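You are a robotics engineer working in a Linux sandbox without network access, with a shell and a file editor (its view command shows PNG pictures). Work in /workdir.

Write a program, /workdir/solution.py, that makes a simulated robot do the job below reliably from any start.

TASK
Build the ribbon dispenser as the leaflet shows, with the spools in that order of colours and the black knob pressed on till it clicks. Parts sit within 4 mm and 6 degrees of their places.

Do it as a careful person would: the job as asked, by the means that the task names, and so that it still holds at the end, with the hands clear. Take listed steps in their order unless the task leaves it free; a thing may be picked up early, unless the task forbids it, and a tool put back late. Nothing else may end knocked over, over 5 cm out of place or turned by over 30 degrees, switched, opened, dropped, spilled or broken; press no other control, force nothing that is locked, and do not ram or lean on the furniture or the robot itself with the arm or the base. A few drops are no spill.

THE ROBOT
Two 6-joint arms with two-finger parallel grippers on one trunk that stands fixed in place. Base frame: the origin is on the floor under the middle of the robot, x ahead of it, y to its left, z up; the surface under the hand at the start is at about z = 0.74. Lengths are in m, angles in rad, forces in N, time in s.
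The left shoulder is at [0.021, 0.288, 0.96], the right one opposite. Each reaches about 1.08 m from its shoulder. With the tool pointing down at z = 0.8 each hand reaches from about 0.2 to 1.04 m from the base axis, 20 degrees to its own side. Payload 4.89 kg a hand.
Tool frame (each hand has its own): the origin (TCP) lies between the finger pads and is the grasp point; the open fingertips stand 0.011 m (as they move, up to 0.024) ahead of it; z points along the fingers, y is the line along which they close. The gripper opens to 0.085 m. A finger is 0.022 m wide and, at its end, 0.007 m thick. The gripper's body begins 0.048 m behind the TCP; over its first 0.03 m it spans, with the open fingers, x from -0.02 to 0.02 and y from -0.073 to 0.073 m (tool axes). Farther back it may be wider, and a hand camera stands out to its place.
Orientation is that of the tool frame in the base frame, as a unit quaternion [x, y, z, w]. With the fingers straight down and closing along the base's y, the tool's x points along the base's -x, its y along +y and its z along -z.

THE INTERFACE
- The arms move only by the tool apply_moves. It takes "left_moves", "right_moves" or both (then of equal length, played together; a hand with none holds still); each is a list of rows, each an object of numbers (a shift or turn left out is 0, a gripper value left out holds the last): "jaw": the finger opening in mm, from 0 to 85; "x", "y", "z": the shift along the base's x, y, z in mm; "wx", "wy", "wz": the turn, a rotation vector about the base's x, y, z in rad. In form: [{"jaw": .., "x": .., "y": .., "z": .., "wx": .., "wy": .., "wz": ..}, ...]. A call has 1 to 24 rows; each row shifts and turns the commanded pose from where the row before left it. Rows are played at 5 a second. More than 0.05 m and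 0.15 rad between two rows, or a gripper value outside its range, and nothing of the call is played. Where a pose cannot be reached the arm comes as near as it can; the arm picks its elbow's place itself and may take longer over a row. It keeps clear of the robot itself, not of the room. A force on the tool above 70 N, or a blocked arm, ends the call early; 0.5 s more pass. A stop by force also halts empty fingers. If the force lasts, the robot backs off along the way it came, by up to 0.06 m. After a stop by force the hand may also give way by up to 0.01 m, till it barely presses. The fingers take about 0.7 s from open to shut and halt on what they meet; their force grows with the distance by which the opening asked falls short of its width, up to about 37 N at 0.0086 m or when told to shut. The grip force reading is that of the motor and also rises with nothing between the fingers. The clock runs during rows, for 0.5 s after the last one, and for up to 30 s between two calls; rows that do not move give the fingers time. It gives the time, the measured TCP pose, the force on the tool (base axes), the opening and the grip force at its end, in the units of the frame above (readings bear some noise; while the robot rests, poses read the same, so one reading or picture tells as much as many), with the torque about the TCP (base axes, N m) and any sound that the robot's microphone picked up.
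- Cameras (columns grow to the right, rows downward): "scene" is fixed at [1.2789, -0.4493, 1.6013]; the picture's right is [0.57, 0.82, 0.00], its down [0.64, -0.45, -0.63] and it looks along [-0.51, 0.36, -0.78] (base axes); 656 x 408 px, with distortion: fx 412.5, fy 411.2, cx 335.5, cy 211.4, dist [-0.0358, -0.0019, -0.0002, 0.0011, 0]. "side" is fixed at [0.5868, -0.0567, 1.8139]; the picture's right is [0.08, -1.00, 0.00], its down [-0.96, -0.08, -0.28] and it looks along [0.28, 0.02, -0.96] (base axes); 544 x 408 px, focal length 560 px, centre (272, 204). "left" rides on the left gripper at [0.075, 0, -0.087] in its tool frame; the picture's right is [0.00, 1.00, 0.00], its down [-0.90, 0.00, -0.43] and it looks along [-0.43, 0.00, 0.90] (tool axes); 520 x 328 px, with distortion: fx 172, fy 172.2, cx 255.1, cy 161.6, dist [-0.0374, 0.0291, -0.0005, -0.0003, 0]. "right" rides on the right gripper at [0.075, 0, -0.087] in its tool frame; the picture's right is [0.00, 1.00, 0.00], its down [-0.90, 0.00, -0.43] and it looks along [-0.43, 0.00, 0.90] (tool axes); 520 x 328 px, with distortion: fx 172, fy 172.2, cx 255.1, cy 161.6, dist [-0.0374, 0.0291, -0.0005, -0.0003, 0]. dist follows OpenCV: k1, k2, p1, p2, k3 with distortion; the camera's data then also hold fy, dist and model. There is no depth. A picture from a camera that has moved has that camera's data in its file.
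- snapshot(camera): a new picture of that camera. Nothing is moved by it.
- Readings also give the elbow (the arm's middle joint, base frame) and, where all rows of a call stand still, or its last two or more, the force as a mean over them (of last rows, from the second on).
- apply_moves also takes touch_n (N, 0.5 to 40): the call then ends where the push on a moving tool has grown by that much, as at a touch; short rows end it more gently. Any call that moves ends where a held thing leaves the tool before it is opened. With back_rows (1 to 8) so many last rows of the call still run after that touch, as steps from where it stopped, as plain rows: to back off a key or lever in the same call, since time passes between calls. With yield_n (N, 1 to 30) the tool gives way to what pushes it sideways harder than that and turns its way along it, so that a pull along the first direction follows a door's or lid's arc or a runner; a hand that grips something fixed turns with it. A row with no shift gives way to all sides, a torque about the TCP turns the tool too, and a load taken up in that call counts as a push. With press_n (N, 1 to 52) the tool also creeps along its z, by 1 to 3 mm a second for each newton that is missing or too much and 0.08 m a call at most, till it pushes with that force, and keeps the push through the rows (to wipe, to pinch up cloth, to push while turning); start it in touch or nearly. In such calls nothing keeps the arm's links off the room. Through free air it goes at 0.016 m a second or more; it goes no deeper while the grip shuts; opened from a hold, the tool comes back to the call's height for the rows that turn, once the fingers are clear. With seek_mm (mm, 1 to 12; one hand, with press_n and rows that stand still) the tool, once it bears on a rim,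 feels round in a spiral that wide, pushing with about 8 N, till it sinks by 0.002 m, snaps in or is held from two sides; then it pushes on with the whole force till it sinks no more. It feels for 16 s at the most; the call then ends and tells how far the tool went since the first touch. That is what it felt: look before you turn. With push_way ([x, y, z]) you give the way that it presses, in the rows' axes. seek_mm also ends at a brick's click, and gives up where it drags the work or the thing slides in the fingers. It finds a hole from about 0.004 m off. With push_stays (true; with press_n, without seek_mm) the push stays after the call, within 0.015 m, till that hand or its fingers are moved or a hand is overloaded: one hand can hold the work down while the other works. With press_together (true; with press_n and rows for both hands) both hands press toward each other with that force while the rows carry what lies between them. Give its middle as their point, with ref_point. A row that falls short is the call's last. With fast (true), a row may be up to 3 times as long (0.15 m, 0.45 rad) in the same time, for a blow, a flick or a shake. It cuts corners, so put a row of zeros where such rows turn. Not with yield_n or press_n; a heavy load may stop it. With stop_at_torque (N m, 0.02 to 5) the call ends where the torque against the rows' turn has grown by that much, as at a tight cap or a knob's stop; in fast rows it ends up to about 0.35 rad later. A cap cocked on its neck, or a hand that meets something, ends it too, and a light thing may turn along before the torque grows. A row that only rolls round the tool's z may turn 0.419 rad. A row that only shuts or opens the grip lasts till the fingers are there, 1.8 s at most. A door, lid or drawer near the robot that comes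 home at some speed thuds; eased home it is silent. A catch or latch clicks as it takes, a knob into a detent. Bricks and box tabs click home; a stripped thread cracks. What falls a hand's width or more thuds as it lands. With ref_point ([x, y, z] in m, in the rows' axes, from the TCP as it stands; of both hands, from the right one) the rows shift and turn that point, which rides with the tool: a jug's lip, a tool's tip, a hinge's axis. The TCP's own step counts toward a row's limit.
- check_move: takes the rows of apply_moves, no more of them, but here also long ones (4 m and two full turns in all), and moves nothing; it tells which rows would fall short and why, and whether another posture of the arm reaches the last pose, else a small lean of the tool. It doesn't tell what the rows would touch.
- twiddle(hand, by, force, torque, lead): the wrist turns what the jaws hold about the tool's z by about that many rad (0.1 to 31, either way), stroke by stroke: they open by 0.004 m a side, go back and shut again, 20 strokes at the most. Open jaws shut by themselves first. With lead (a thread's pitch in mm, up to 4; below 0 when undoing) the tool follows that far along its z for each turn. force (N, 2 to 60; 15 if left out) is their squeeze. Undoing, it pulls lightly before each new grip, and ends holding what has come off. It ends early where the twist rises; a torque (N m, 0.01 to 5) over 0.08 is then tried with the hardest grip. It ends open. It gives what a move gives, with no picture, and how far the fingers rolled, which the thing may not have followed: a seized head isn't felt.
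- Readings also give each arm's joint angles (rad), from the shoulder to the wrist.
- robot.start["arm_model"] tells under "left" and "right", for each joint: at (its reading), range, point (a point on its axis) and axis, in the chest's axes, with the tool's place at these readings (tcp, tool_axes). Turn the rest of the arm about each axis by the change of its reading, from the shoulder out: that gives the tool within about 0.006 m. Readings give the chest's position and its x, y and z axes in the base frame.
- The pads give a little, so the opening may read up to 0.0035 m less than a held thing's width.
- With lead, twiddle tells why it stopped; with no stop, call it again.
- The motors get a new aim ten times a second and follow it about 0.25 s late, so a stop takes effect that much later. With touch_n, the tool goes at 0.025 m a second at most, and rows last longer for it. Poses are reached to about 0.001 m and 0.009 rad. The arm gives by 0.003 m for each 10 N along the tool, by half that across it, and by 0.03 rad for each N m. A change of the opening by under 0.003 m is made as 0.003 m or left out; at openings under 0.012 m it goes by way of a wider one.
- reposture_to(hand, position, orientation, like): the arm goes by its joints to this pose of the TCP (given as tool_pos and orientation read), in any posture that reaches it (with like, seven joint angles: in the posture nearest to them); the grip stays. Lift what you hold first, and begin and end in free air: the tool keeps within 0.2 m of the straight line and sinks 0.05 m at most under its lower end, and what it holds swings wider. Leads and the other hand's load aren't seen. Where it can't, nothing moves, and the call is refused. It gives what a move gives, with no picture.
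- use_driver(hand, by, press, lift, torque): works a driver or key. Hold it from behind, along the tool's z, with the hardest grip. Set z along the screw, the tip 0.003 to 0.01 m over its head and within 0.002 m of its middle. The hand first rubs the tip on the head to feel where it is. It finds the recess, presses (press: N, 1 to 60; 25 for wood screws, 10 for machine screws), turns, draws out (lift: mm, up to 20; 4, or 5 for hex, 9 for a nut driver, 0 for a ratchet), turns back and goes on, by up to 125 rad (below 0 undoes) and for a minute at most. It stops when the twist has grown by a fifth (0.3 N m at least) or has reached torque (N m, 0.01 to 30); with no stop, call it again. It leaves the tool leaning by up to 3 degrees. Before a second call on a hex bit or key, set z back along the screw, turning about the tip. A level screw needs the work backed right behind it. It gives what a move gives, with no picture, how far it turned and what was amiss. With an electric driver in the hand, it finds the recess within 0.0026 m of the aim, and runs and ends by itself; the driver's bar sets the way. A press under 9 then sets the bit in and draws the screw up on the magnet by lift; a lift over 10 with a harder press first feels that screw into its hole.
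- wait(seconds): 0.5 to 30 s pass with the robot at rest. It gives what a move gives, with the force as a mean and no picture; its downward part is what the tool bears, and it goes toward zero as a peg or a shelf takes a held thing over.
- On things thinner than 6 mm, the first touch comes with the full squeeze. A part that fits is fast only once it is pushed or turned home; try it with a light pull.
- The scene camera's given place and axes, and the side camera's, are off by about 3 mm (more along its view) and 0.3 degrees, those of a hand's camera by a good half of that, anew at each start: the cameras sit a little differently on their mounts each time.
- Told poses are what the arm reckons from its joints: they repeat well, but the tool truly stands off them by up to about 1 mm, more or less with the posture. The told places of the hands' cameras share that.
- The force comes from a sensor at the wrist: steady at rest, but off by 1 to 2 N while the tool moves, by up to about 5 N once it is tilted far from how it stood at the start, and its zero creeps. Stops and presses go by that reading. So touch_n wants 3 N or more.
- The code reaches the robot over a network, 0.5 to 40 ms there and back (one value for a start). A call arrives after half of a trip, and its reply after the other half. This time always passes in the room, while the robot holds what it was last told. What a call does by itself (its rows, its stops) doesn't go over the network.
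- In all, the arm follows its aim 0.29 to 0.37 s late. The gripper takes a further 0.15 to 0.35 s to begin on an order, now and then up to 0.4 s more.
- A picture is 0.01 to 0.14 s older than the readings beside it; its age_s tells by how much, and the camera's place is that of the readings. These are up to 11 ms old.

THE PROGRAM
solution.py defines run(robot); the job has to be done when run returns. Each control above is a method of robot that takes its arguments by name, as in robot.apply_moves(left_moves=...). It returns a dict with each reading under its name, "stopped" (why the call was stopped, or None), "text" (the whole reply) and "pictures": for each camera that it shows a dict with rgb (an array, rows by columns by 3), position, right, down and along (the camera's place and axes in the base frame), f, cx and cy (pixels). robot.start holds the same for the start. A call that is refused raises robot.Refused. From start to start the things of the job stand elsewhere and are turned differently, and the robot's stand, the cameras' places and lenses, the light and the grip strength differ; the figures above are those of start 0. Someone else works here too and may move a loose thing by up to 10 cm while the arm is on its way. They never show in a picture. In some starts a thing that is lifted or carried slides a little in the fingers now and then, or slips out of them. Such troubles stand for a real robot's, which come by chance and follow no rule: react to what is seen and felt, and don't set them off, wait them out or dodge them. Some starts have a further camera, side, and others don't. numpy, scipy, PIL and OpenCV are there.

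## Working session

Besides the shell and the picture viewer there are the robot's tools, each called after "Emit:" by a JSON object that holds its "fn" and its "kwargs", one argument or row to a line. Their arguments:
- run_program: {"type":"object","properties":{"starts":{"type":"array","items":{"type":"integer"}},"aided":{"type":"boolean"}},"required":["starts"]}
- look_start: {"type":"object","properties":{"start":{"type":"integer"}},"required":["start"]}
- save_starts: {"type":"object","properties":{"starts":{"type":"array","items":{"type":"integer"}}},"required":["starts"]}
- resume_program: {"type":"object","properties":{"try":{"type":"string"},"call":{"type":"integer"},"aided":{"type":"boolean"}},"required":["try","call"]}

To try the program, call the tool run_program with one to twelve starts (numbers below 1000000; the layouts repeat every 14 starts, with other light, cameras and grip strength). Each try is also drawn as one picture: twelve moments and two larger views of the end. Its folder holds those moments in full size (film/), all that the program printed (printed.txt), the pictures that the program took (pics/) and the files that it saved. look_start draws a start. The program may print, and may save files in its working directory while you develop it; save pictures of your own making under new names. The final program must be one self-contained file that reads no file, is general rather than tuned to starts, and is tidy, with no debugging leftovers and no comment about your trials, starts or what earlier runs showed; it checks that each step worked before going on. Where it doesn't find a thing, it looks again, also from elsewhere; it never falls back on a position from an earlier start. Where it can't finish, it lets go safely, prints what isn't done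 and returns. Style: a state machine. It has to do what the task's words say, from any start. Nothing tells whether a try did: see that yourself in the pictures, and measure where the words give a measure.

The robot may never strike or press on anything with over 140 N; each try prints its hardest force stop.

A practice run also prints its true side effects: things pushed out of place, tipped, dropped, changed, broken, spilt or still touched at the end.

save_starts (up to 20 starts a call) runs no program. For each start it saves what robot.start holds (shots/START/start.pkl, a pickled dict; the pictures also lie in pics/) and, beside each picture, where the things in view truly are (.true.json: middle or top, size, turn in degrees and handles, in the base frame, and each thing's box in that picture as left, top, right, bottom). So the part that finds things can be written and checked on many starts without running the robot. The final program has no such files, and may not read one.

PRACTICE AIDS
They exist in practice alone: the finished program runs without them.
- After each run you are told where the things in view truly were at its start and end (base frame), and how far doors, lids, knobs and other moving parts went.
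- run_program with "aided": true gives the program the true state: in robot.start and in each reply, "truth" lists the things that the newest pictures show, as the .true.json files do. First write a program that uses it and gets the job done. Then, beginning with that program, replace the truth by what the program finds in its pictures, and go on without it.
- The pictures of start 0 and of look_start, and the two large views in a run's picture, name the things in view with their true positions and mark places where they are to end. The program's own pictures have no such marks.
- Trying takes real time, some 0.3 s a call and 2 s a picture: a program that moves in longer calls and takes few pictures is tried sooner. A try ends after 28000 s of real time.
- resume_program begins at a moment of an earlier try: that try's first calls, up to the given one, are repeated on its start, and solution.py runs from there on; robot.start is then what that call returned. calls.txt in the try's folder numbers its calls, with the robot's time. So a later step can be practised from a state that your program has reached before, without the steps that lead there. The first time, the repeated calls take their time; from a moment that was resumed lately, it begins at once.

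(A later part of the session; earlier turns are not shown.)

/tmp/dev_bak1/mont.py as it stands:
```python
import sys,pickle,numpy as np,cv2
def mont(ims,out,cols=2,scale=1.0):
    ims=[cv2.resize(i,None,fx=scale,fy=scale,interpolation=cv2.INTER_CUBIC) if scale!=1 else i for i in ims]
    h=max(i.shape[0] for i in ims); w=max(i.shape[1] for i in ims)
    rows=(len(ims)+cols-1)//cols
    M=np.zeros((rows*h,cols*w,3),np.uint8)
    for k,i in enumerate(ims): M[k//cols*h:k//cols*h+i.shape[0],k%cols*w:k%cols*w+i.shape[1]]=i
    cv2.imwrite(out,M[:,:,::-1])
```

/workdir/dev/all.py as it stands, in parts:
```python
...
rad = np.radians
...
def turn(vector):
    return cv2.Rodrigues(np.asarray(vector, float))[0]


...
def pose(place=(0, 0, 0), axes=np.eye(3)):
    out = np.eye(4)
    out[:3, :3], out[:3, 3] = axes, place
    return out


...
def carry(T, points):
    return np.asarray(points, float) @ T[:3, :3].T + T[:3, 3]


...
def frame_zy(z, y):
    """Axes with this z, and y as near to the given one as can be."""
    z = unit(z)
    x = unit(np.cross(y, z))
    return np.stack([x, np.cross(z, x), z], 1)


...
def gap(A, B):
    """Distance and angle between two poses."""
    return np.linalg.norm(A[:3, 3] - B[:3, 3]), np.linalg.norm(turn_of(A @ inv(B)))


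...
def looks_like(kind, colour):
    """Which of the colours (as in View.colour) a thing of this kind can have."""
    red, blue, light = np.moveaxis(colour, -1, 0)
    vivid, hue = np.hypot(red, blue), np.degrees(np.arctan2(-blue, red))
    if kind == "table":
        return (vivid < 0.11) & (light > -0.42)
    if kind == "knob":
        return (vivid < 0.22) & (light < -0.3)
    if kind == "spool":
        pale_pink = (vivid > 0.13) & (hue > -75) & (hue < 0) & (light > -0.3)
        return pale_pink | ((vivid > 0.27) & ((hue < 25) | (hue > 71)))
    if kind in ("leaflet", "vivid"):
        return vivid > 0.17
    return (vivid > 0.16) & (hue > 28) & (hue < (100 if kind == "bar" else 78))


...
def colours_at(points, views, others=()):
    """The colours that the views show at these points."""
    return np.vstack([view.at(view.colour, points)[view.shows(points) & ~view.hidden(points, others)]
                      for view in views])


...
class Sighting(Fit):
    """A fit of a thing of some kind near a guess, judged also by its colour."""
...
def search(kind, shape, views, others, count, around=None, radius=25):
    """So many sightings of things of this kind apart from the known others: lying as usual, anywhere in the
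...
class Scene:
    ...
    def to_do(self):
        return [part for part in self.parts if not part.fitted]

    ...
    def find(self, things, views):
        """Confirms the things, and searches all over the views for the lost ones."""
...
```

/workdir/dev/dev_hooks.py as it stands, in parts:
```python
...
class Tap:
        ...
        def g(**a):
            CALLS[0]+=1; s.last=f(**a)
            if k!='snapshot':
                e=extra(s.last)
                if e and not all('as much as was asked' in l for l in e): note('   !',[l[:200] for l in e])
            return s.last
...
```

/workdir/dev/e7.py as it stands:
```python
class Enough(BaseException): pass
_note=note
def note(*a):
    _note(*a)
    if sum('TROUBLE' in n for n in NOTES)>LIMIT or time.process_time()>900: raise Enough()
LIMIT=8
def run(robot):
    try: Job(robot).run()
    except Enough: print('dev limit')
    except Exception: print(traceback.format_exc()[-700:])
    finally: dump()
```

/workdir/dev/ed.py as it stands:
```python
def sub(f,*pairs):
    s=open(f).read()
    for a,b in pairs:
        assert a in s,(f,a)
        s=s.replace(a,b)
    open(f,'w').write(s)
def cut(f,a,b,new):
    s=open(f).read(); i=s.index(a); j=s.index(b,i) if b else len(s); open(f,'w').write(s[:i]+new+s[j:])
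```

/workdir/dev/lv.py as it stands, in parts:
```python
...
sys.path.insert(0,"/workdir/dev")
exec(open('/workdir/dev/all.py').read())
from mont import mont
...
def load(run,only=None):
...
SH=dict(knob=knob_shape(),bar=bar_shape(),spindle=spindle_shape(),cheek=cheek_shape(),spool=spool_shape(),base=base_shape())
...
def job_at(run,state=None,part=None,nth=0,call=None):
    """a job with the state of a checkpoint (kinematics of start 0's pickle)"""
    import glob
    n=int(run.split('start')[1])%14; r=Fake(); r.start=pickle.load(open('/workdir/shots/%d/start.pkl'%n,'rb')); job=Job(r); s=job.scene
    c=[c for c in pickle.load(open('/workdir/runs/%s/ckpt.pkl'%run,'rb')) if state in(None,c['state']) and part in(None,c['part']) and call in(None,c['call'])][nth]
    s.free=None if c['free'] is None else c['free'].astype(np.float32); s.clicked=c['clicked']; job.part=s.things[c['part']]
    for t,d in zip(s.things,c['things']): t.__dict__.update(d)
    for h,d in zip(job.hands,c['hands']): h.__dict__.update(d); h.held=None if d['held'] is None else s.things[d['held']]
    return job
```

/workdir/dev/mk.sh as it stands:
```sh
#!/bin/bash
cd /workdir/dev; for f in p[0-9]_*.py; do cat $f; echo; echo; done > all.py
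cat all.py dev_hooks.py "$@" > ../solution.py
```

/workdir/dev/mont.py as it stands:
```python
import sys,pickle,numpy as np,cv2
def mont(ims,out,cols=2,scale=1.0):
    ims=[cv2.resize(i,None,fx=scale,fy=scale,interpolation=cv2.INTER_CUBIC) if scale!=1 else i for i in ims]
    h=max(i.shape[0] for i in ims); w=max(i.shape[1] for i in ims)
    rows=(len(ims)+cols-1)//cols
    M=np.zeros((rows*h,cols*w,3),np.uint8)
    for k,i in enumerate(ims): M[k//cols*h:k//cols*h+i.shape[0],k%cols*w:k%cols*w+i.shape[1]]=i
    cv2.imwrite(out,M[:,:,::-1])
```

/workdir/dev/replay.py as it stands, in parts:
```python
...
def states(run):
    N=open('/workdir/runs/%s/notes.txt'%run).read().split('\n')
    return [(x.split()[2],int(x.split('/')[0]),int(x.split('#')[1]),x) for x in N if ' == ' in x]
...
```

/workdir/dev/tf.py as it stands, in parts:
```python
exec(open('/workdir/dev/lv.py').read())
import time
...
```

```bash
cd /workdir/dev; grep -v settle ../runs/033_start162/notes.txt | cut -c1-150 | awk 'NR<60 || /TROUBLE/' | head -80; echo ...; grep -v settle ../runs/033_start162/notes.txt | cut -c1-150 | tail -70
```

```text
0/1 == START base #0
0/1 wall -580.0
0/1 == SURVEY base #1
19/9   found base s0.66 w0.58 t0.6 n1548 at [786.5  10.7 763.7] v7
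19/11   found leaflet s0.64 w0.50 t1.0 n241 at [1004.5   67.6  743.7] v7
19/12 == NEXT base #17
19/12 == SET_BASE base #17
19/12 base path (790, 10) (765, 0) 1 10 5
19/12 choose 10 left
36/13 base s0.94 w0.89 n935 at [790.   10.8 756.6] v8 d [ 3.5  0.1 -7.1] [ 0.3 -0.2 -0.4]
36/13 choose 10 left
38/13 base s0.93 w0.87 n925 at [789.8  10.6 756.9] v9 d [-0.2 -0.3  0.3] [ 0.2 -0.2  0. ]
39/13 base s0.93 w0.89 n1745 at [789.8  10.6 757.1] v10 d [0.1 0.  0.2] [ 0.2 -0.3 -0. ]
45/13 closed base 48.0 [-1.7 -0.8  1.3] [0.1 0.  0.6] lean 0
51/13 == NEXT base #31
51/13 == CALIBRATE base #31
65/14 calibrate s0.90 w0.86 n4692 at [765.6   1.8 758.9] v11 d [-0.2  0.5 -2.3] [ 0.  -0.1  0.1] [ 1.2 -0.9 -2.4] [-4.  -2.4  0.3]
82/15 calibrate s0.87 w0.79 n4488 at [766.3   1.4 758.8] v16 d [ 0.7 -0.4 -0.1] [0.  0.2 0.3] [ 0.5 -0.9  3.8] [-5.4 -0.2  0.6]
82/15 == NEXT base #52
82/15 == READ_LEAFLET base #52
90/16 confirm leaflet s0.82 w0.66 t1.0 n299 at [1007.8   67.4  740.9] v22 d [ 3.3 -0.2 -2.7] [ 0.5 -0.3  0.3]
90/16 bands [36.1 46. ] [-66.2  -2.1] [   5.9 -100.1] [31.2 10.9] [98.6 -2.6] 0.12
90/16 == NEXT base #56
90/16 == SURVEY left cheek #56
113/17 confirm base s0.71 w0.68 t0.9 n1897 at [765.7   1.2 759.5] v29 d [-0.6 -0.2  0.7] [-0.1 -0.  -0. ]
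113/21 colours [4 3 1 2 0] [15.7  6.4  8.6  7.4  5.7]
113/21   found spool 1 s0.79 w0.66 t1.0 n766 at [759.6 344.3 756.6] v28
113/21   found spool 2 s0.65 w0.50 t0.9 n1153 at [849.4 167.3 755.8] v29
113/21   found spool 3 s0.83 w0.80 t1.0 n882 at [775.1 416.  757.2] v25
113/21   found spool 4 s0.76 w0.54 t0.9 n1012 at [758.1 236.5 757. ] v29
113/21   found spool 5 s0.87 w0.85 t1.0 n875 at [871.5 281.3 756.6] v28
113/29   found left cheek s0.68 w0.60 t0.8 n672 at [ 849.4 -178.3  759.4] v29
113/29   found right cheek s0.69 w0.60 t0.8 n619 at [ 848.5 -238.3  759.4] v29
113/51   found guide bar s0.58 w0.37 t1.0 n397 at [ 769.4 -249.5  757.6] v29
113/55   found knob s0.80 w0.79 t1.0 n568 at [ 893.1 -359.1  755.7] v29
113/55 == NEXT left cheek #72
113/55 == INSPECT left cheek #72
150/56 confirm right cheek s0.72 w0.69 t0.6 n435 at [ 848.7 -238.5  758.7] v32 d [ 0.2 -0.2 -0.8] [-0.2 -0.1 -0. ]
150/56 confirm guide bar s0.67 w0.26 t1.0 n332 at [ 767.6 -250.4  759.6] v32 d [-1.9 -0.9  2. ] [-0.5  0.   0.4]
150/56 confirm left cheek s0.85 w0.80 t0.8 n509 at [ 849.6 -178.3  758.3] v32 d [ 0.1  0.1 -1.1] [-0.2  0.2  0.1]
150/67 == TAKE left cheek #78
150/68 choose fit right
165/68 left cheek s0.88 w0.65 n183 at [ 849.8 -179.5  758.3] v33 d [ 0.3 -1.2  0. ] [-1.5 -0.6 -0.6]
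167/68 left cheek s0.91 w0.82 n328 at [ 849.7 -179.4  758.4] v34 d [-0.2  0.1  0. ] [ 0.1  0.2 -0.1]
173/68 closed left cheek 12.0 [ 0.1  1.3 -0.2] [ 0.1 -0.3 -0.4] lean 2
174/68 == FIT left cheek #87
180/68 base s0.86 w0.85 n788 at [766.4   1.2 758.8] v35 d [ 0.7 -0.1 -0.7] [ 0.2  0.1 -0.1]
180/68 base s0.87 w0.74 n518 at [765.    1.3 758.6] v36 d [-1.4  0.2 -0.2] [-0.  -0.1 -0.1]
180/69 held left cheek s0.73 w0.62 t0.9 n182 at [765.4  70.  790.9] v36 d [-0.6 -0.   0.9] [-0.1  0.4  0.2]
186/69 base s0.89 w0.87 n800 at [766.2   1.2 759.2] v37 d [-0.2  0.1  0.4] [ 0.1 -0.   0. ]
186/69 base s0.85 w0.73 n514 at [764.6   1.6 758.8] v38 d [-1.6  0.4 -0.3] [-0.1 -0.1 -0.2]
186/70 held left cheek s0.73 w0.65 t1.0 n180 at [766.1  71.6 777.2] v38 d [-0.5  0.   0. ] [0.2 0.3 0.1]
193/70 over [-0.5  0.5 18.3] [ 0.4  3.3 -3.8]
195/70 push 8 12.6 [-0.   0.1 12.6] [-0.6 -0.2  1. ]
196/70 push 10 12.4 [-0.2  0.  12.4] [-0.6 -0.4  1.1]
196/70    ! ['the right tool went since the first touch: [0.0, -0.0029, -0.0009]']
214/70 seek -0.7 [-0.3 -2.7 -0.7] [2.2 4.7 4.9]
217/70 == CHECK left cheek #109
217/70 base s0.84 w0.83 n912 at [766.8  -0.6 758.5] v39 d [ 0.6 -1.8 -0.6] [ 0.1  0.  -0.2]
...
544/102 spool 5 s0.98 w0.97 n347 at [871.6 281.7 756.7] v107 d [-0.1  0.1  0.3] [ 0.5  0.4 -0.1]
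545/102 spool 5 s0.98 w0.96 n688 at [871.5 281.8 757.3] v108 d [-0.2  0.1  0.6] [-0.1 -0.4 -0. ]
550/102 closed spool 5 52.1 [0.2 0.  0.4] [0.1 0.1 0.3] lean 1
551/102 == HAND_OVER spool 5 #347
558/103 held spool 5 s0.68 w0.58 t0.8 n423 at [777.2 149.1 833.7] v110 d [ 1.6 -0.7 -1. ] [ 0.4 -0.9  1.4]
566/103 closed spool 5 52.1 [-1.3 -2.3  0.5] [-0.  -0.8  0.1] lean 35
569/103 == FIT spool 5 #358
579/105 base s0.63 w0.59 n1162 at [766.8  -0.3 758.9] v111 d [0.2 0.5 0.3] [-0.2 -0.3 -0.2]
579/106 base s0.65 w0.52 n1463 at [767.7  -1.  757.9] v112 d [ 0.9 -0.7 -1. ] [-0.1  0.2 -0.7]
579/106 held spool 5 s0.87 w0.80 t0.7 n423 at [784.6 -49.6 845.5] v112 d [-0.2  0.4  0.9] [ 0.  -0.  -1.4]
589/108 base s0.62 w0.56 n812 at [766.8  -0.2 758.9] v113 d [-0.1  0.   0.1] [-0.1 -0.1  0. ]
589/109 base s0.64 w0.53 n1382 at [767.8  -0.9 758. ] v114 d [ 1.  -0.7 -0.9] [-0.1  0.2 -0.6]
589/109 held spool 5 s0.81 w0.75 t1.0 n196 at [784.2 -50.8 800.3] v114 d [ 0.1 -0.4 -0.5] [-0.3 -0.   0. ]
598/109 over [-0.3  0.1 14.5] [-4.5 -0.1  2.5]
600/109 push 8 -0.1 [-0.   0.6 -0.1] [-0.2  1.   0.9]
603/109 == CHECK spool 5 #381
603/111 base s0.60 w0.53 n1134 at [766.7  -0.1 758.8] v115 d [-0.1  0.2 -0.1] [-0.  0.  0.]
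603/113 base s0.63 w0.53 n1505 at [767.7  -0.9 758.1] v116 d [ 1.  -0.9 -0.7] [-0.1  0.1 -0.7]
603/113 confirm left cheek s0.81 w0.78 t1.0 n127 at [767.3  69.8 758. ] v116 d [ 0.3 -0.5 -0.4] [ 0.   0.6 -0.2]
603/113 confirm right cheek s0.85 w0.72 t1.0 n156 at [767.9 -70.5 758.8] v116 d [ 0.2 -0.  -0.6] [1.3 0.7 0.3]
603/114 confirm spool 1 s0.53 w0.52 t1.0 n333 at [783.   52.4 785.2] v116 d [-0.1 -0.2  0.2] [ 0.7  0.1 -0.7]
603/114 confirm spool 2 s0.59 w0.54 t1.0 n303 at [782.9  27.3 784.7] v116 d [-0.3  0.9 -0.5] [2.3 0.1 0.7]
603/114 confirm spool 3 s0.59 w0.51 t0.9 n337 at [784.4   0.7 784.8] v116 d [ 1.1  0.5 -0.6] [ 1.5 -0.6 -0.2]
603/114 confirm spool 4 s0.60 w0.52 t0.9 n283 at [782.9 -27.5 785. ] v116 d [-0.7 -1.5 -0.6] [-2.3 -0.1 -1.3]
603/114 confirm spool 5 s0.69 w0.58 t0.9 n294 at [784.9 -49.5 785.2] v116 d [ 1.2  2.7 -0.6] [5.2 0.1 1.6]
603/114 == NEXT spool 5 #383
603/114 == SURVEY spindle #383
629/116 confirm base s0.55 w0.49 t0.8 n2880 at [766.1  -1.2 758.7] v123 d [-0.6 -1.1 -0.1] [-0.1 -0.  -0. ]
629/116 confirm knob s0.78 w0.71 t1.0 n421 at [ 892.3 -361.4  755.4] v122 d [-0.9 -2.3 -0.3] [ 1.1 -1.9  0. ]
629/133   found guide bar s0.58 w0.49 t0.7 n363 at [ 713.4 -257.6  760.5] v123
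629/134 == NEXT spindle #399
629/134 == SURVEY spindle #399
670/135 confirm base s0.56 w0.50 t0.8 n2689 at [766.4  -0.8 759.1] v130 d [0.3 0.4 0.4] [0.2 0.5 0.3]
670/135 confirm knob s0.83 w0.68 t1.0 n306 at [ 892.  -361.4  755.8] v128 d [-0.2 -0.1  0.5] [ 1.3  0.1 -0.3]
670/135 confirm guide bar s0.71 w0.57 t0.9 n525 at [ 713.4 -258.   759.3] v130 d [-0.1 -0.4 -1.2] [-0.2 -7.2 -0.2]
670/149 == NEXT spindle #415
670/149 == SURVEY spindle #415
705/150 confirm base s0.60 w0.57 t0.7 n3439 at [766.4  -0.8 758.6] v137 d [ 0.  -0.1 -0.5] [ 0.1  0.3 -0.5]
705/151 confirm knob s0.84 w0.68 t1.0 n454 at [ 892.3 -361.5  755.6] v137 d [ 0.3 -0.1 -0.2] [-1.9 -0.1 -0. ]
705/151 confirm guide bar s0.70 w0.56 t0.9 n481 at [ 713.5 -257.6  760.1] v137 d [0.1 0.4 0.8] [ 0.5  7.8 -0. ]
705/166 == NEXT spindle #431
705/166 == SURVEY spindle #431
741/168 confirm base s0.52 w0.47 t0.7 n3809 at [766.1  -0.9 759. ] v144 d [-0.3 -0.1  0.4] [-0.1 -0.   0.4]
741/168 confirm guide bar s0.63 w0.51 t0.8 n322 at [ 713.3 -258.   761.4] v144 d [-0.2 -0.4  1.2] [ 0.7 -5.6  0.4]
741/182 == NEXT spindle #447
741/182 == SURVEY spindle #447
778/184 confirm base s0.58 w0.51 t0.8 n3056 at [766.3  -1.  758.6] v151 d [ 0.3 -0.1 -0.4] [-0.1 -0.4 -0.3]
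778/184 confirm knob s0.80 w0.72 t1.0 n433 at [ 892.4 -361.6  755.4] v150 d [ 0.  -0.  -0.2] [ 1.5  0.5 -0.1]
778/184 confirm guide bar s0.66 w0.55 t0.9 n342 at [ 713.5 -257.9  760.1] v151 d [ 0.1  0.1 -1.2] [-1.2 -9.3 -0.4]
778/197 == NEXT spindle #463
778/197 == SURVEY spindle #463
814/198 confirm base s0.55 w0.49 t0.8 n2578 at [766.4  -0.8 759.6] v158 d [0.1 0.2 1. ] [0.  0.3 0.3]
814/199 confirm knob s0.83 w0.76 t1.0 n308 at [ 891.9 -361.2  756.4] v156 d [-0.5  0.3  1.1] [ 1.9 -1.1 -0.6]
814/199 confirm guide bar s0.69 w0.55 t0.9 n517 at [ 713.6 -257.8  759.2] v158 d [ 0.2  0.1 -0.9] [-0.  -7.3 -0.4]
814/215 == NEXT spindle #479
814/215 == SURVEY spindle #479
853/216 confirm base s0.61 w0.57 t0.7 n3453 at [766.5  -0.8 758.4] v165 d [ 0.1 -0.  -1.2] [ 0.2  0.  -0.3]
853/216 confirm knob s0.82 w0.76 t1.0 n443 at [ 892.  -361.5  755.8] v165 d [ 0.1 -0.2 -0.7] [-2.5  0.9 -0. ]
853/216 confirm guide bar s0.67 w0.55 t1.0 n456 at [ 713.5 -257.7  759.9] v165 d [-0.1  0.1  0.7] [0.1 8.  0.2]
853/233 == NEXT spindle #495
853/233 == SURVEY spindle #495
890/235 confirm base s0.54 w0.48 t0.7 n3982 at [766.3  -0.8 758.9] v172 d [-0.1 -0.   0.5] [-0.1  0.   0.2]
890/236 confirm guide bar s0.62 w0.47 t1.0 n316 at [ 713.2 -257.8  761.3] v172 d [-0.3 -0.1  1.4] [ 0.6 -3.5  0.2]
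890/254 == NEXT spindle #511
890/254 == SURVEY spindle #511
931/256 confirm base s0.54 w0.48 t0.8 n2851 at [766.2  -1.3 758.8] v179 d [-0.1 -0.4 -0.1] [ 0.1 -0.3 -0. ]
931/256 confirm knob s0.81 w0.78 t1.0 n438 at [ 892.4 -361.2  755.2] v178 d [ 0.4  0.3 -0.6] [ 0.2  0.3 -0.1]
931/257 confirm guide bar s0.62 w0.46 t0.9 n322 at [ 713.6 -257.6  760.6] v179 d [ 0.5  0.1 -0.6] [-1.2 -8.5 -0.4]
931/270 == NEXT spindle #527
931/270 == FINISH spindle #527
```

```bash
cd /workdir/dev; cat > /tmp/b5.py <<'E'
from lv import *
ks=[120,121,122,123]
V=load('033_start162',only=ks+[117,118,119])
T=pose((767,-259,760),frame_zy(-(turn(Z*rad(-1)))[:,1],Z))
ims=[]
for k in ks:
    v=V[k]; ims.append(cv2.resize(v.rgb,None,fx=1.3,fy=1.3,interpolation=cv2.INTER_CUBIC))
    c=colours_at(carry(T,SH['spindle'].marks),[v])
    print(k,v.log['cam'],[ '%.2f/%.0f'%(np.hypot(r,b),np.degrees(np.arctan2(-b,r))) for r,b,l in c])
for F in (T,T@pose(axes=turn(X*np.pi))):
    s=Sighting('spindle',SH['spindle'],F,[V[k] for k in ks],[],(3,2,1.5)); print(s.share,s.weakest,s.tint,s.count,s.pose[:3,3])
mont(ims,'/tmp/m.png',2)
E
./py /tmp/b5.py
```

```text
120 right ['0.22/84', '0.23/87', '0.25/87', '0.26/88', '0.24/89', '0.21/89', '0.21/90', '0.18/90', '0.18/89', '0.18/89', '0.21/89', '0.15/89']
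121 right []
122 right []
123 right ['0.20/86', '0.21/88', '0.23/87', '0.23/88', '0.21/88', '0.19/90', '0.21/89', '0.22/90', '0.23/89', '0.24/90', '0.28/88', '0.37/74']
0.8682170542635659 0.7496333064046483 0.11538461538461539 448 [ 768.  -258.7  760.8]
0.6499032882011605 0.39665995510027374 0.07692307692307693 336 [ 766.6 -259.9  764.2]
```

View /tmp/m.png

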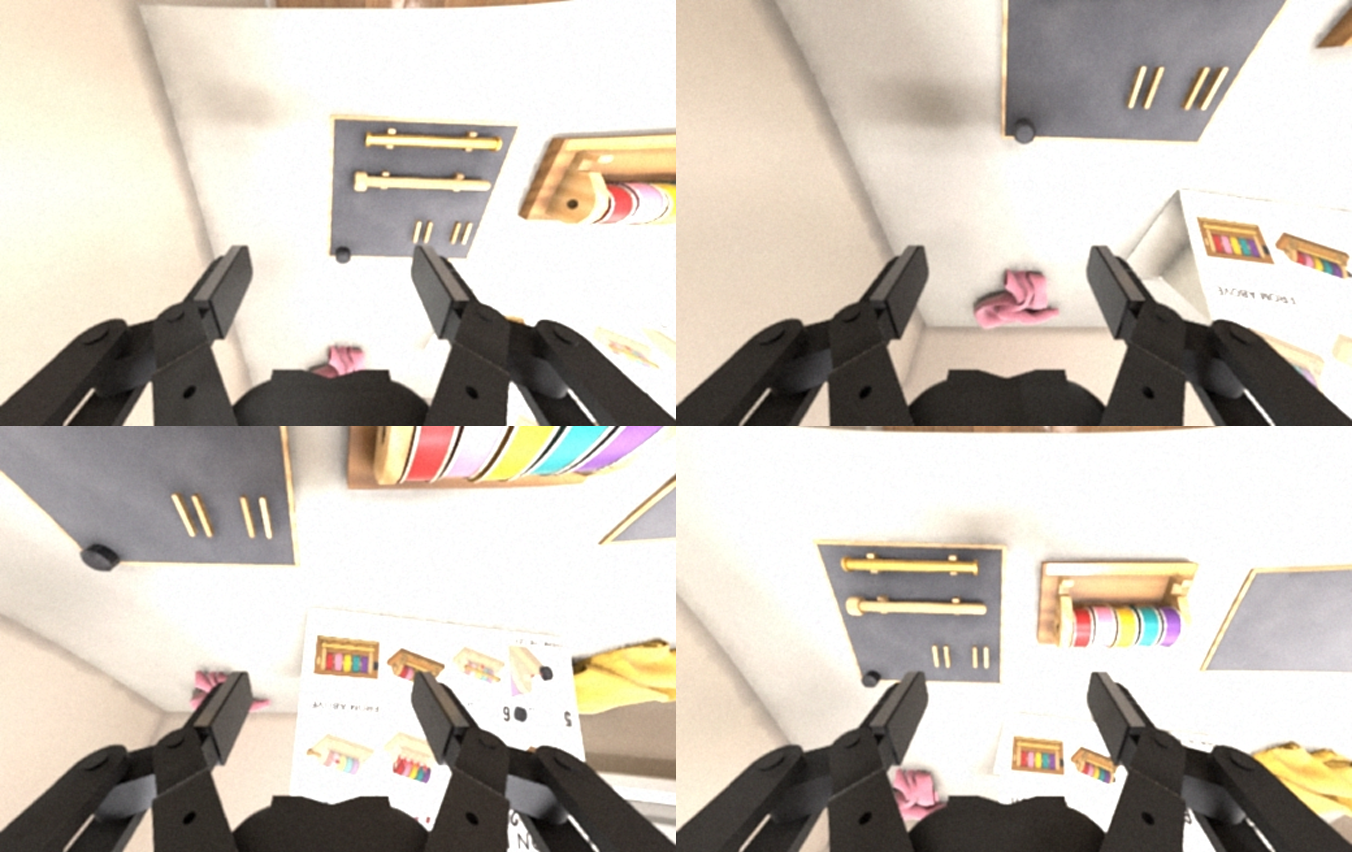

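Emit:
{"fn": "save_starts", "kwargs": {
  "starts": [1000,1001,1002,1003,1004,1005,1006,1007,1008,1009,1010,1011,1012,1013,1014,1015,1016,1017,1018,1019]
}}

```text
shots/1000: start.pkl, pics/000_scene.true.json, pics/000_right.true.json, pics/000_left.true.json, pics/000_side.true.json
shots/1001: start.pkl, pics/000_scene.true.json, pics/000_right.true.json, pics/000_left.true.json, pics/000_side.true.json
shots/1002: start.pkl, pics/000_scene.true.json, pics/000_right.true.json, pics/000_left.true.json, pics/000_side.true.json
shots/1003: start.pkl, pics/000_scene.true.json, pics/000_right.true.json, pics/000_left.true.json, pics/000_side.true.json
shots/1004: start.pkl, pics/000_scene.true.json, pics/000_right.true.json, pics/000_left.true.json, pics/000_side.true.json
shots/1005: start.pkl, pics/000_scene.true.json, pics/000_right.true.json, pics/000_left.true.json, pics/000_side.true.json
shots/1006: start.pkl, pics/000_scene.true.json, pics/000_right.true.json, pics/000_left.true.json, pics/000_side.true.json
shots/1007: start.pkl, pics/000_scene.true.json, pics/000_right.true.json, pics/000_left.true.json, pics/000_side.true.json
shots/1008: start.pkl, pics/000_scene.true.json, pics/000_right.true.json, pics/000_left.true.json, pics/000_side.true.json
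shots/1009: start.pkl, pics/000_scene.true.json, pics/000_right.true.json, pics/000_left.true.json, pics/000_side.true.json
shots/1010: start.pkl, pics/000_scene.true.json, pics/000_right.true.json, pics/000_left.true.json, pics/000_side.true.json
shots/1011: start.pkl, pics/000_scene.true.json, pics/000_right.true.json, pics/000_left.true.json, pics/000_side.true.json
shots/1012: start.pkl, pics/000_scene.true.json, pics/000_right.true.json, pics/000_left.true.json, pics/000_side.true.json
shots/1013: start.pkl, pics/000_scene.true.json, pics/000_right.true.json, pics/000_left.true.json, pics/000_side.true.json
shots/1014: start.pkl, pics/000_scene.true.json, pics/000_right.true.json, pics/000_left.true.json, pics/000_side.true.json
shots/1015: start.pkl, pics/000_scene.true.json, pics/000_right.true.json, pics/000_left.true.json, pics/000_side.true.json
shots/1016: start.pkl, pics/000_scene.true.json, pics/000_right.true.json, pics/000_left.true.json, pics/000_side.true.json
shots/1017: start.pkl, pics/000_scene.true.json, pics/000_right.true.json, pics/000_left.true.json, pics/000_side.true.json
shots/1018: start.pkl, pics/000_scene.true.json, pics/000_right.true.json, pics/000_left.true.json, pics/000_side.true.json
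shots/1019: start.pkl, pics/000_scene.true.json, pics/000_right.true.json, pics/000_left.true.json, pics/000_side.true.json
```

```bash
cd /workdir/dev; cat > /tmp/b6.py <<'E'
import glob,cv2,numpy as np,os,pickle
rows=[]
for d in glob.glob('/workdir/shots/*/'):
    s=pickle.load(open(d+'start.pkl','rb')); r=[d.split('/')[-2]]
    for c in ('left','right'):
        im=s['pictures'][c]['rgb'][:170].reshape(-1,3); g=im.mean(1); r+=[np.median(im[g>=np.median(g)],0).astype(int)]
    rows.append(r)
for d in glob.glob('/workdir/runs/*/log.pkl'):
    p=os.path.dirname(d)
    if not os.path.exists(p+'/rgb.bin'): continue
    L=pickle.load(open(d,'rb'))
    if len(L)<8: continue
    M=np.memmap(p+'/rgb.bin',np.uint8,'r').reshape(-1,328,520,3); r=[os.path.basename(p)]
    for k in (1,7):
        im=np.array(M[k][:170]).reshape(-1,3); g=im.mean(1); r+=[np.median(im[g>=np.median(g)],0).astype(int)]
    rows.append(r)
print(len(rows))
rows.sort(key=lambda r:-max(r[1].max(),r[2].max()))
for r in rows[:14]: print(*r)
rows.sort(key=lambda r:min(r[1].mean(),r[2].mean()))
print()
for r in rows[:8]: print(*r)
E
./py /tmp/b6.py
```

```text
138
032_start162 [167 153 140] [255 255 255]
033_start162 [167 152 140] [255 255 255]
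021_start77 [254 250 235] [199 181 164]
023_start131 [254 240 207] [254 244 211]
022_start82 [241 218 189] [233 220 194]
023_start128 [234 220 193] [171 161 140]
019_start60 [215 203 185] [234 226 210]
021_start78 [233 211 176] [154 138 117]
4 [232 231 210] [229 213 191]
020_start59 [232 224 211] [181 169 151]
019_start59 [232 224 210] [181 169 151]
019_start61 [231 231 220] [173 164 152]
020_start61 [231 230 220] [179 170 157]
017_start30 [228 207 178] [183 163 136]

11 [107  78  50] [177 165 144]
13 [111  85  62] [153 119  98]
1014 [118  91  63] [164 141 116]
1005 [126  92  65] [170 157 132]
1010 [114  92  78] [140 124 105]
1003 [124  94  68] [156 133 115]
0 [131 111  75] [115  98  77]
1013 [125 101  80] [137 126 113]
```

```bash
cd /workdir/dev; cp all.py /tmp/all_pre.py; cat > /tmp/ed96.py <<'E'
from ed import *
sub('p5_find.py',('''    return (vivid > 0.16) & (hue > 28) & (hue < (100 if kind == "bar" else 78))
''','''    yellowish = (kind == "bar") | (light > -0.22)      # brass, and wood whose red is lost in glare
    return (vivid > 0.16) & (hue > 28) & (hue < np.where(yellowish, 100, 78))
'''))
E
./py /tmp/ed96.py; ./mk.sh e7.py
cat > /tmp/b7.py <<'E'
import sys,re,os,glob,time
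src=open('/workdir/dev/lv.py').read().replace('/workdir/dev/all.py',sys.argv[1]); exec(src)
level=float(sys.argv[2])
for run in sys.argv[3:]:
    n=open('/workdir/runs/%s/notes.txt'%run).read()
    k=int(re.search(r'confirm leaflet s(\S+) .* v(\d+)',n).group(2)); k1=int(re.search(r'confirm base .* v(\d+)',n).group(1))
    C=pickle.load(open('/workdir/runs/%s/ckpt.pkl'%run,'rb'))
    V=load(run,only=list(range(k+1,k1+1)))[k+1:k1+1]
    if level:
        for cam in ('left','right'):
            own=[v for v in V if v.log['cam']==cam]; im=np.array(own[-1].rgb[:170]).reshape(-1,3); g=im.mean(1); m=np.median(g[g>=np.median(g)])
            for v in own:
                v.rgb=np.clip(v.rgb*(level/m),0,255).astype(np.uint8); v.tone=cv2.GaussianBlur(v.rgb.astype(np.float32),(0,0),0.6)
    job=job_at(run,state='SURVEY',part=2); sc=job.scene
    ref=[c for c in C if c['state']=='INSPECT'][0]['things']
    t=time.time(); sc.find([sc.base]+sc.to_do(),V); out=[]
    cheeks=[r['pose'] for r in ref[2:4] if r['pose'] is not None]
    for th,r in zip(sc.things,ref):
        if th is sc.leaflet: continue
        refs=cheeks if th.kind=='cheek' else [r['pose']] if r['pose'] is not None else []
        out.append('%s:%s'%(th.kind[:3],'--' if th.pose is None else '??' if not refs else '%.0f'%min(gap(th.pose,R)[0] for R in refs)))
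    print(run,*out,'%.0fs'%(time.time()-t),flush=True)
E
R="032_start149 032_start157 032_start158 032_start159 032_start160 032_start161 032_start164 032_start165 032_start70"
(./py /tmp/b7.py /tmp/all_pre.py 330 033_start162 $R > /tmp/b7_a.txt 2>&1 &) ; timeout 560 ./py /tmp/b7.py /workdir/dev/all.py 330 033_start162 $R > /tmp/b7_b.txt 2>&1; cat /tmp/b7_a.txt; echo; cat /tmp/b7_b.txt
```

```text
033_start162 bas:-- che:-- che:-- spo:-- spo:-- spo:-- spo:-- spo:-- spi:-- kno:-- bar:-- 10s
032_start149 bas:-- che:-- che:-- spo:-- spo:-- spo:-- spo:-- spo:-- spi:-- kno:-- bar:-- 14s
032_start157 bas:0 che:0 che:0 spo:0 spo:1 spo:4 spo:-- spo:6 spi:-- kno:0 bar:1 55s
032_start158 bas:3 che:0 che:162 spo:2 spo:1 spo:3 spo:-- spo:-- spi:-- kno:0 bar:54 60s
032_start159 bas:-- che:-- che:-- spo:-- spo:-- spo:-- spo:-- spo:-- spi:-- kno:-- bar:-- 9s
032_start160 bas:3 che:0 che:0 spo:1 spo:1 spo:5 spo:214 spo:-- spi:-- kno:0 bar:1 44s
032_start161 bas:-- che:-- che:-- spo:-- spo:-- spo:-- spo:-- spo:-- spi:-- kno:-- bar:-- 14s
032_start164 bas:-- che:-- che:-- spo:-- spo:-- spo:-- spo:-- spo:-- spi:-- kno:-- bar:-- 9s
032_start165 bas:-- che:-- che:-- spo:-- spo:-- spo:-- spo:-- spo:-- spi:-- kno:-- bar:-- 13s
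032_start70 bas:3 che:0 che:0 spo:1 spo:1 spo:1 spo:-- spo:6 spi:63 kno:2 bar:1 62s

033_start162 bas:0 che:0 che:1 spo:1 spo:1 spo:6 spo:-- spo:1 spi:-- kno:0 bar:56 45s
032_start149 bas:0 che:0 che:0 spo:2 spo:3 spo:4 spo:266 spo:-- spi:0 kno:0 bar:1 46s
032_start157 bas:0 che:0 che:0 spo:0 spo:1 spo:4 spo:-- spo:6 spi:0 kno:0 bar:1 50s
032_start158 bas:0 che:0 che:0 spo:2 spo:1 spo:3 spo:-- spo:-- spi:1 kno:0 bar:0 41s
032_start159 bas:0 che:0 che:0 spo:0 spo:1 spo:2 spo:-- spo:1 spi:1 kno:0 bar:1 41s
032_start160 bas:0 che:0 che:0 spo:1 spo:1 spo:5 spo:214 spo:-- spi:0 kno:0 bar:1 41s
032_start161 bas:0 che:0 che:0 spo:2 spo:1 spo:1 spo:-- spo:1 spi:1 kno:2 bar:2 47s
032_start164 bas:0 che:0 che:0 spo:1 spo:1 spo:1 spo:167 spo:-- spi:0 kno:0 bar:1 41s
032_start165 bas:0 che:0 che:0 spo:1 spo:1 spo:-- spo:-- spo:9 spi:1 kno:0 bar:1 34s
032_start70 bas:0 che:0 che:0 spo:1 spo:1 spo:1 spo:-- spo:6 spi:61 kno:2 bar:-- 66s
```

Emit:
{"fn": "save_starts", "kwargs": {
  "starts": [1020,1021,1022,1023,1024,1025,1026,1027,1028,1029,1030,1031,1032,1033,1034,1035,1036,1037,1038,1039]
}}

```text
shots/1020: start.pkl, pics/000_scene.true.json, pics/000_right.true.json, pics/000_left.true.json, pics/000_side.true.json
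shots/1021: start.pkl, pics/000_scene.true.json, pics/000_right.true.json, pics/000_left.true.json, pics/000_side.true.json
shots/1022: start.pkl, pics/000_scene.true.json, pics/000_right.true.json, pics/000_left.true.json, pics/000_side.true.json
shots/1023: start.pkl, pics/000_scene.true.json, pics/000_right.true.json, pics/000_left.true.json, pics/000_side.true.json
shots/1024: start.pkl, pics/000_scene.true.json, pics/000_right.true.json, pics/000_left.true.json, pics/000_side.true.json
shots/1025: start.pkl, pics/000_scene.true.json, pics/000_right.true.json, pics/000_left.true.json, pics/000_side.true.json
shots/1026: start.pkl, pics/000_scene.true.json, pics/000_right.true.json, pics/000_left.true.json, pics/000_side.true.json
shots/1027: start.pkl, pics/000_scene.true.json, pics/000_right.true.json, pics/000_left.true.json, pics/000_side.true.json
shots/1028: start.pkl, pics/000_scene.true.json, pics/000_right.true.json, pics/000_left.true.json, pics/000_side.true.json
shots/1029: start.pkl, pics/000_scene.true.json, pics/000_right.true.json, pics/000_left.true.json, pics/000_side.true.json
shots/1030: start.pkl, pics/000_scene.true.json, pics/000_right.true.json, pics/000_left.true.json, pics/000_side.true.json
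shots/1031: start.pkl, pics/000_scene.true.json, pics/000_right.true.json, pics/000_left.true.json, pics/000_side.true.json
shots/1032: start.pkl, pics/000_scene.true.json, pics/000_right.true.json, pics/000_left.true.json, pics/000_side.true.json
shots/1033: start.pkl, pics/000_scene.true.json, pics/000_right.true.json, pics/000_left.true.json, pics/000_side.true.json
shots/1034: start.pkl, pics/000_scene.true.json, pics/000_right.true.json, pics/000_left.true.json, pics/000_side.true.json
shots/1035: start.pkl, pics/000_scene.true.json, pics/000_right.true.json, pics/000_left.true.json, pics/000_side.true.json
shots/1036: start.pkl, pics/000_scene.true.json, pics/000_right.true.json, pics/000_left.true.json, pics/000_side.true.json
shots/1037: start.pkl, pics/000_scene.true.json, pics/000_right.true.json, pics/000_left.true.json, pics/000_side.true.json
shots/1038: start.pkl, pics/000_scene.true.json, pics/000_right.true.json, pics/000_left.true.json, pics/000_side.true.json
shots/1039: start.pkl, pics/000_scene.true.json, pics/000_right.true.json, pics/000_left.true.json, pics/000_side.true.json
```

Emit:
{"fn": "save_starts", "kwargs": {
  "starts": [1040,1041,1042,1043,1044,1045,1046,1047,1048,1049,1050,1051,1052,1053,1054,1055,1056,1057,1058,1059]
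}}

```text
shots/1040: start.pkl, pics/000_scene.true.json, pics/000_right.true.json, pics/000_left.true.json, pics/000_side.true.json
shots/1041: start.pkl, pics/000_scene.true.json, pics/000_right.true.json, pics/000_left.true.json, pics/000_side.true.json
shots/1042: start.pkl, pics/000_scene.true.json, pics/000_right.true.json, pics/000_left.true.json, pics/000_side.true.json
shots/1043: start.pkl, pics/000_scene.true.json, pics/000_right.true.json, pics/000_left.true.json, pics/000_side.true.json
shots/1044: start.pkl, pics/000_scene.true.json, pics/000_right.true.json, pics/000_left.true.json, pics/000_side.true.json
shots/1045: start.pkl, pics/000_scene.true.json, pics/000_right.true.json, pics/000_left.true.json, pics/000_side.true.json
shots/1046: start.pkl, pics/000_scene.true.json, pics/000_right.true.json, pics/000_left.true.json, pics/000_side.true.json
shots/1047: start.pkl, pics/000_scene.true.json, pics/000_right.true.json, pics/000_left.true.json, pics/000_side.true.json
shots/1048: start.pkl, pics/000_scene.true.json, pics/000_right.true.json, pics/000_left.true.json, pics/000_side.true.json
shots/1049: start.pkl, pics/000_scene.true.json, pics/000_right.true.json, pics/000_left.true.json, pics/000_side.true.json
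shots/1050: start.pkl, pics/000_scene.true.json, pics/000_right.true.json, pics/000_left.true.json, pics/000_side.true.json
shots/1051: start.pkl, pics/000_scene.true.json, pics/000_right.true.json, pics/000_left.true.json, pics/000_side.true.json
shots/1052: start.pkl, pics/000_scene.true.json, pics/000_right.true.json, pics/000_left.true.json, pics/000_side.true.json
shots/1053: start.pkl, pics/000_scene.true.json, pics/000_right.true.json, pics/000_left.true.json, pics/000_side.true.json
shots/1054: start.pkl, pics/000_scene.true.json, pics/000_right.true.json, pics/000_left.true.json, pics/000_side.true.json
shots/1055: start.pkl, pics/000_scene.true.json, pics/000_right.true.json, pics/000_left.true.json, pics/000_side.true.json
shots/1056: start.pkl, pics/000_scene.true.json, pics/000_right.true.json, pics/000_left.true.json, pics/000_side.true.json
shots/1057: start.pkl, pics/000_scene.true.json, pics/000_right.true.json, pics/000_left.true.json, pics/000_side.true.json
shots/1058: start.pkl, pics/000_scene.true.json, pics/000_right.true.json, pics/000_left.true.json, pics/000_side.true.json
shots/1059: start.pkl, pics/000_scene.true.json, pics/000_right.true.json, pics/000_left.true.json, pics/000_side.true.json
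```

Emit:
{"fn": "save_starts", "kwargs": {
  "starts": [1060,1061,1062,1063,1064,1065,1066,1067,1068,1069,1070,1071,1072,1073,1074,1075,1076,1077,1078,1079]
}}

```text
shots/1060: start.pkl, pics/000_scene.true.json, pics/000_right.true.json, pics/000_left.true.json, pics/000_side.true.json
shots/1061: start.pkl, pics/000_scene.true.json, pics/000_right.true.json, pics/000_left.true.json, pics/000_side.true.json
shots/1062: start.pkl, pics/000_scene.true.json, pics/000_right.true.json, pics/000_left.true.json, pics/000_side.true.json
shots/1063: start.pkl, pics/000_scene.true.json, pics/000_right.true.json, pics/000_left.true.json, pics/000_side.true.json
shots/1064: start.pkl, pics/000_scene.true.json, pics/000_right.true.json, pics/000_left.true.json, pics/000_side.true.json
shots/1065: start.pkl, pics/000_scene.true.json, pics/000_right.true.json, pics/000_left.true.json, pics/000_side.true.json
shots/1066: start.pkl, pics/000_scene.true.json, pics/000_right.true.json, pics/000_left.true.json, pics/000_side.true.json
shots/1067: start.pkl, pics/000_scene.true.json, pics/000_right.true.json, pics/000_left.true.json, pics/000_side.true.json
shots/1068: start.pkl, pics/000_scene.true.json, pics/000_right.true.json, pics/000_left.true.json, pics/000_side.true.json
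shots/1069: start.pkl, pics/000_scene.true.json, pics/000_right.true.json, pics/000_left.true.json, pics/000_side.true.json
shots/1070: start.pkl, pics/000_scene.true.json, pics/000_right.true.json, pics/000_left.true.json, pics/000_side.true.json
shots/1071: start.pkl, pics/000_scene.true.json, pics/000_right.true.json, pics/000_left.true.json, pics/000_side.true.json
shots/1072: start.pkl, pics/000_scene.true.json, pics/000_right.true.json, pics/000_left.true.json, pics/000_side.true.json
shots/1073: start.pkl, pics/000_scene.true.json, pics/000_right.true.json, pics/000_left.true.json, pics/000_side.true.json
shots/1074: start.pkl, pics/000_scene.true.json, pics/000_right.true.json, pics/000_left.true.json, pics/000_side.true.json
shots/1075: start.pkl, pics/000_scene.true.json, pics/000_right.true.json, pics/000_left.true.json, pics/000_side.true.json
shots/1076: start.pkl, pics/000_scene.true.json, pics/000_right.true.json, pics/000_left.true.json, pics/000_side.true.json
shots/1077: start.pkl, pics/000_scene.true.json, pics/000_right.true.json, pics/000_left.true.json, pics/000_side.true.json
shots/1078: start.pkl, pics/000_scene.true.json, pics/000_right.true.json, pics/000_left.true.json, pics/000_side.true.json
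shots/1079: start.pkl, pics/000_scene.true.json, pics/000_right.true.json, pics/000_left.true.json, pics/000_side.true.json
```

Emit:
{"fn": "save_starts", "kwargs": {
  "starts": [1080,1081,1082,1083,1084,1085,1086,1087,1088,1089,1090,1091,1092,1093,1094,1095,1096,1097,1098,1099]
}}

```text
shots/1080: start.pkl, pics/000_scene.true.json, pics/000_right.true.json, pics/000_left.true.json, pics/000_side.true.json
shots/1081: start.pkl, pics/000_scene.true.json, pics/000_right.true.json, pics/000_left.true.json, pics/000_side.true.json
shots/1082: start.pkl, pics/000_scene.true.json, pics/000_right.true.json, pics/000_left.true.json, pics/000_side.true.json
shots/1083: start.pkl, pics/000_scene.true.json, pics/000_right.true.json, pics/000_left.true.json, pics/000_side.true.json
shots/1084: start.pkl, pics/000_scene.true.json, pics/000_right.true.json, pics/000_left.true.json, pics/000_side.true.json
shots/1085: start.pkl, pics/000_scene.true.json, pics/000_right.true.json, pics/000_left.true.json, pics/000_side.true.json
shots/1086: start.pkl, pics/000_scene.true.json, pics/000_right.true.json, pics/000_left.true.json, pics/000_side.true.json
shots/1087: start.pkl, pics/000_scene.true.json, pics/000_right.true.json, pics/000_left.true.json, pics/000_side.true.json
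shots/1088: start.pkl, pics/000_scene.true.json, pics/000_right.true.json, pics/000_left.true.json, pics/000_side.true.json
shots/1089: start.pkl, pics/000_scene.true.json, pics/000_right.true.json, pics/000_left.true.json, pics/000_side.true.json
shots/1090: start.pkl, pics/000_scene.true.json, pics/000_right.true.json, pics/000_left.true.json, pics/000_side.true.json
shots/1091: start.pkl, pics/000_scene.true.json, pics/000_right.true.json, pics/000_left.true.json, pics/000_side.true.json
shots/1092: start.pkl, pics/000_scene.true.json, pics/000_right.true.json, pics/000_left.true.json, pics/000_side.true.json
shots/1093: start.pkl, pics/000_scene.true.json, pics/000_right.true.json, pics/000_left.true.json, pics/000_side.true.json
shots/1094: start.pkl, pics/000_scene.true.json, pics/000_right.true.json, pics/000_left.true.json, pics/000_side.true.json
shots/1095: start.pkl, pics/000_scene.true.json, pics/000_right.true.json, pics/000_left.true.json, pics/000_side.true.json
shots/1096: start.pkl, pics/000_scene.true.json, pics/000_right.true.json, pics/000_left.true.json, pics/000_side.true.json
shots/1097: start.pkl, pics/000_scene.true.json, pics/000_right.true.json, pics/000_left.true.json, pics/000_side.true.json
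shots/1098: start.pkl, pics/000_scene.true.json, pics/000_right.true.json, pics/000_left.true.json, pics/000_side.true.json
shots/1099: start.pkl, pics/000_scene.true.json, pics/000_right.true.json, pics/000_left.true.json, pics/000_side.true.json
```

```bash
cd /workdir/dev; cat > /tmp/b8.py <<'E'
import glob,cv2,numpy as np,os,pickle
rows=[]
for d in glob.glob('/workdir/shots/*/'):
    s=pickle.load(open(d+'start.pkl','rb')); r=[d.split('/')[-2]]
    for c in ('left','right'):
        im=s['pictures'][c]['rgb'][:170].reshape(-1,3); g=im.mean(1); r+=[np.percentile(im[g>=np.percentile(g,70)],50,axis=0).astype(int)]
    rows.append(r)
print(len(rows))
rows.sort(key=lambda r:-max(r[1].sum(),r[2].sum()))
for r in rows[:10]: print(*r)
rows.sort(key=lambda r:min(r[1].mean(),r[2].mean()))
print()
for r in rows[:6]: print(*r)
rows.sort(key=lambda r:-max(r[1][0]/r[1][2],r[2][0]/r[2][2]))
print()
for r in rows[:4]+rows[-3:]: print(*r)
E
./py /tmp/b8.py
R1="033_start162 032_start149 032_start157 032_start158 032_start159 032_start160 021_start77 022_start82 023_start128"; R2="032_start161 032_start164 032_start165 032_start70 023_start131 019_start60 021_start78 024_start133 024_start139"
(./py /tmp/b7.py /workdir/dev/all.py 0 $R1 > /tmp/b7_a.txt 2>&1 &) ; timeout 560 ./py /tmp/b7.py /workdir/dev/all.py 0 $R2 > /tmp/b7_b.txt 2>&1; sleep 15; cat /tmp/b7_a.txt; echo; cat /tmp/b7_b.txt
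```

```text
114
4 [238 236 215] [253 247 229]
1086 [218 216 196] [202 192 170]
1038 [238 209 174] [165 148 126]
1017 [204 207 203] [202 195 183]
1081 [166 156 135] [217 207 180]
1078 [211 203 182] [173 120  92]
1092 [155 120  99] [205 198 187]
1051 [184 173 152] [219 196 165]
1062 [214 191 169] [205 188 176]
1076 [165 124  83] [198 196 179]

1056 [97 71 53] [156 148 132]
1059 [110  85  66] [106 100  87]
11 [121  87  55] [185 181 162]
1055 [147 147 139] [105  91  75]
1045 [119  89  64] [168 152 138]
1022 [116  91  70] [123 116 107]

1089 [187 131  83] [176 159 135]
11 [121  87  55] [185 181 162]
1041 [136 100  65] [125 106  81]
1005 [146 104  71] [183 178 157]
1015 [177 183 173] [153 153 141]
1006 [183 182 179] [182 175 169]
1073 [178 177 171] [170 172 170]
033_start162 bas:0 che:0 che:0 spo:0 spo:0 spo:0 spo:0 spo:0 spi:?? kno:0 bar:56 33s
032_start149 bas:0 che:0 che:0 spo:0 spo:0 spo:0 spo:0 spo:0 spi:0 kno:0 bar:0 37s
032_start157 bas:0 che:0 che:0 spo:0 spo:0 spo:0 spo:0 spo:0 spi:0 kno:0 bar:0 33s
032_start158 bas:0 che:0 che:0 spo:0 spo:0 spo:0 spo:0 spo:0 spi:0 kno:0 bar:0 42s
032_start159 bas:0 che:0 che:0 spo:0 spo:0 spo:0 spo:0 spo:0 spi:0 kno:0 bar:0 36s
032_start160 bas:0 che:0 che:0 spo:0 spo:0 spo:0 spo:0 spo:0 spi:0 kno:0 bar:0 38s
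021_start77 bas:0 che:0 che:0 spo:0 spo:0 spo:0 spo:0 spo:0 spi:0 kno:0 bar:0 33s
022_start82 bas:0 che:0 che:0 spo:0 spo:0 spo:0 spo:0 spo:0 spi:0 kno:0 bar:0 34s

032_start161 bas:0 che:0 che:0 spo:0 spo:0 spo:0 spo:0 spo:0 spi:0 kno:0 bar:0 31s
032_start164 bas:0 che:0 che:0 spo:0 spo:0 spo:0 spo:0 spo:0 spi:0 kno:0 bar:0 37s
032_start165 bas:0 che:0 che:0 spo:0 spo:0 spo:0 spo:0 spo:0 spi:0 kno:0 bar:0 36s
032_start70 bas:0 che:0 che:0 spo:0 spo:0 spo:0 spo:0 spo:0 spi:0 kno:0 bar:0 30s
023_start131 bas:1 che:-- che:-- spo:-- spo:-- spo:-- spo:-- spo:-- spi:-- kno:-- bar:-- 3s
019_start60 bas:0 che:0 che:0 spo:0 spo:0 spo:0 spo:0 spo:0 spi:0 kno:0 bar:0 39s
021_start78 bas:0 che:60 che:0 spo:0 spo:0 spo:0 spo:0 spo:0 spi:0 kno:0 bar:?? 35s
024_start133 bas:0 che:0 che:0 spo:0 spo:0 spo:0 spo:0 spo:0 spi:0 kno:0 bar:0 35s
024_start139 bas:0 che:0 che:0 spo:0 spo:0 spo:0 spo:0 spo:0 spi:0 kno:0 bar:0 52s
```

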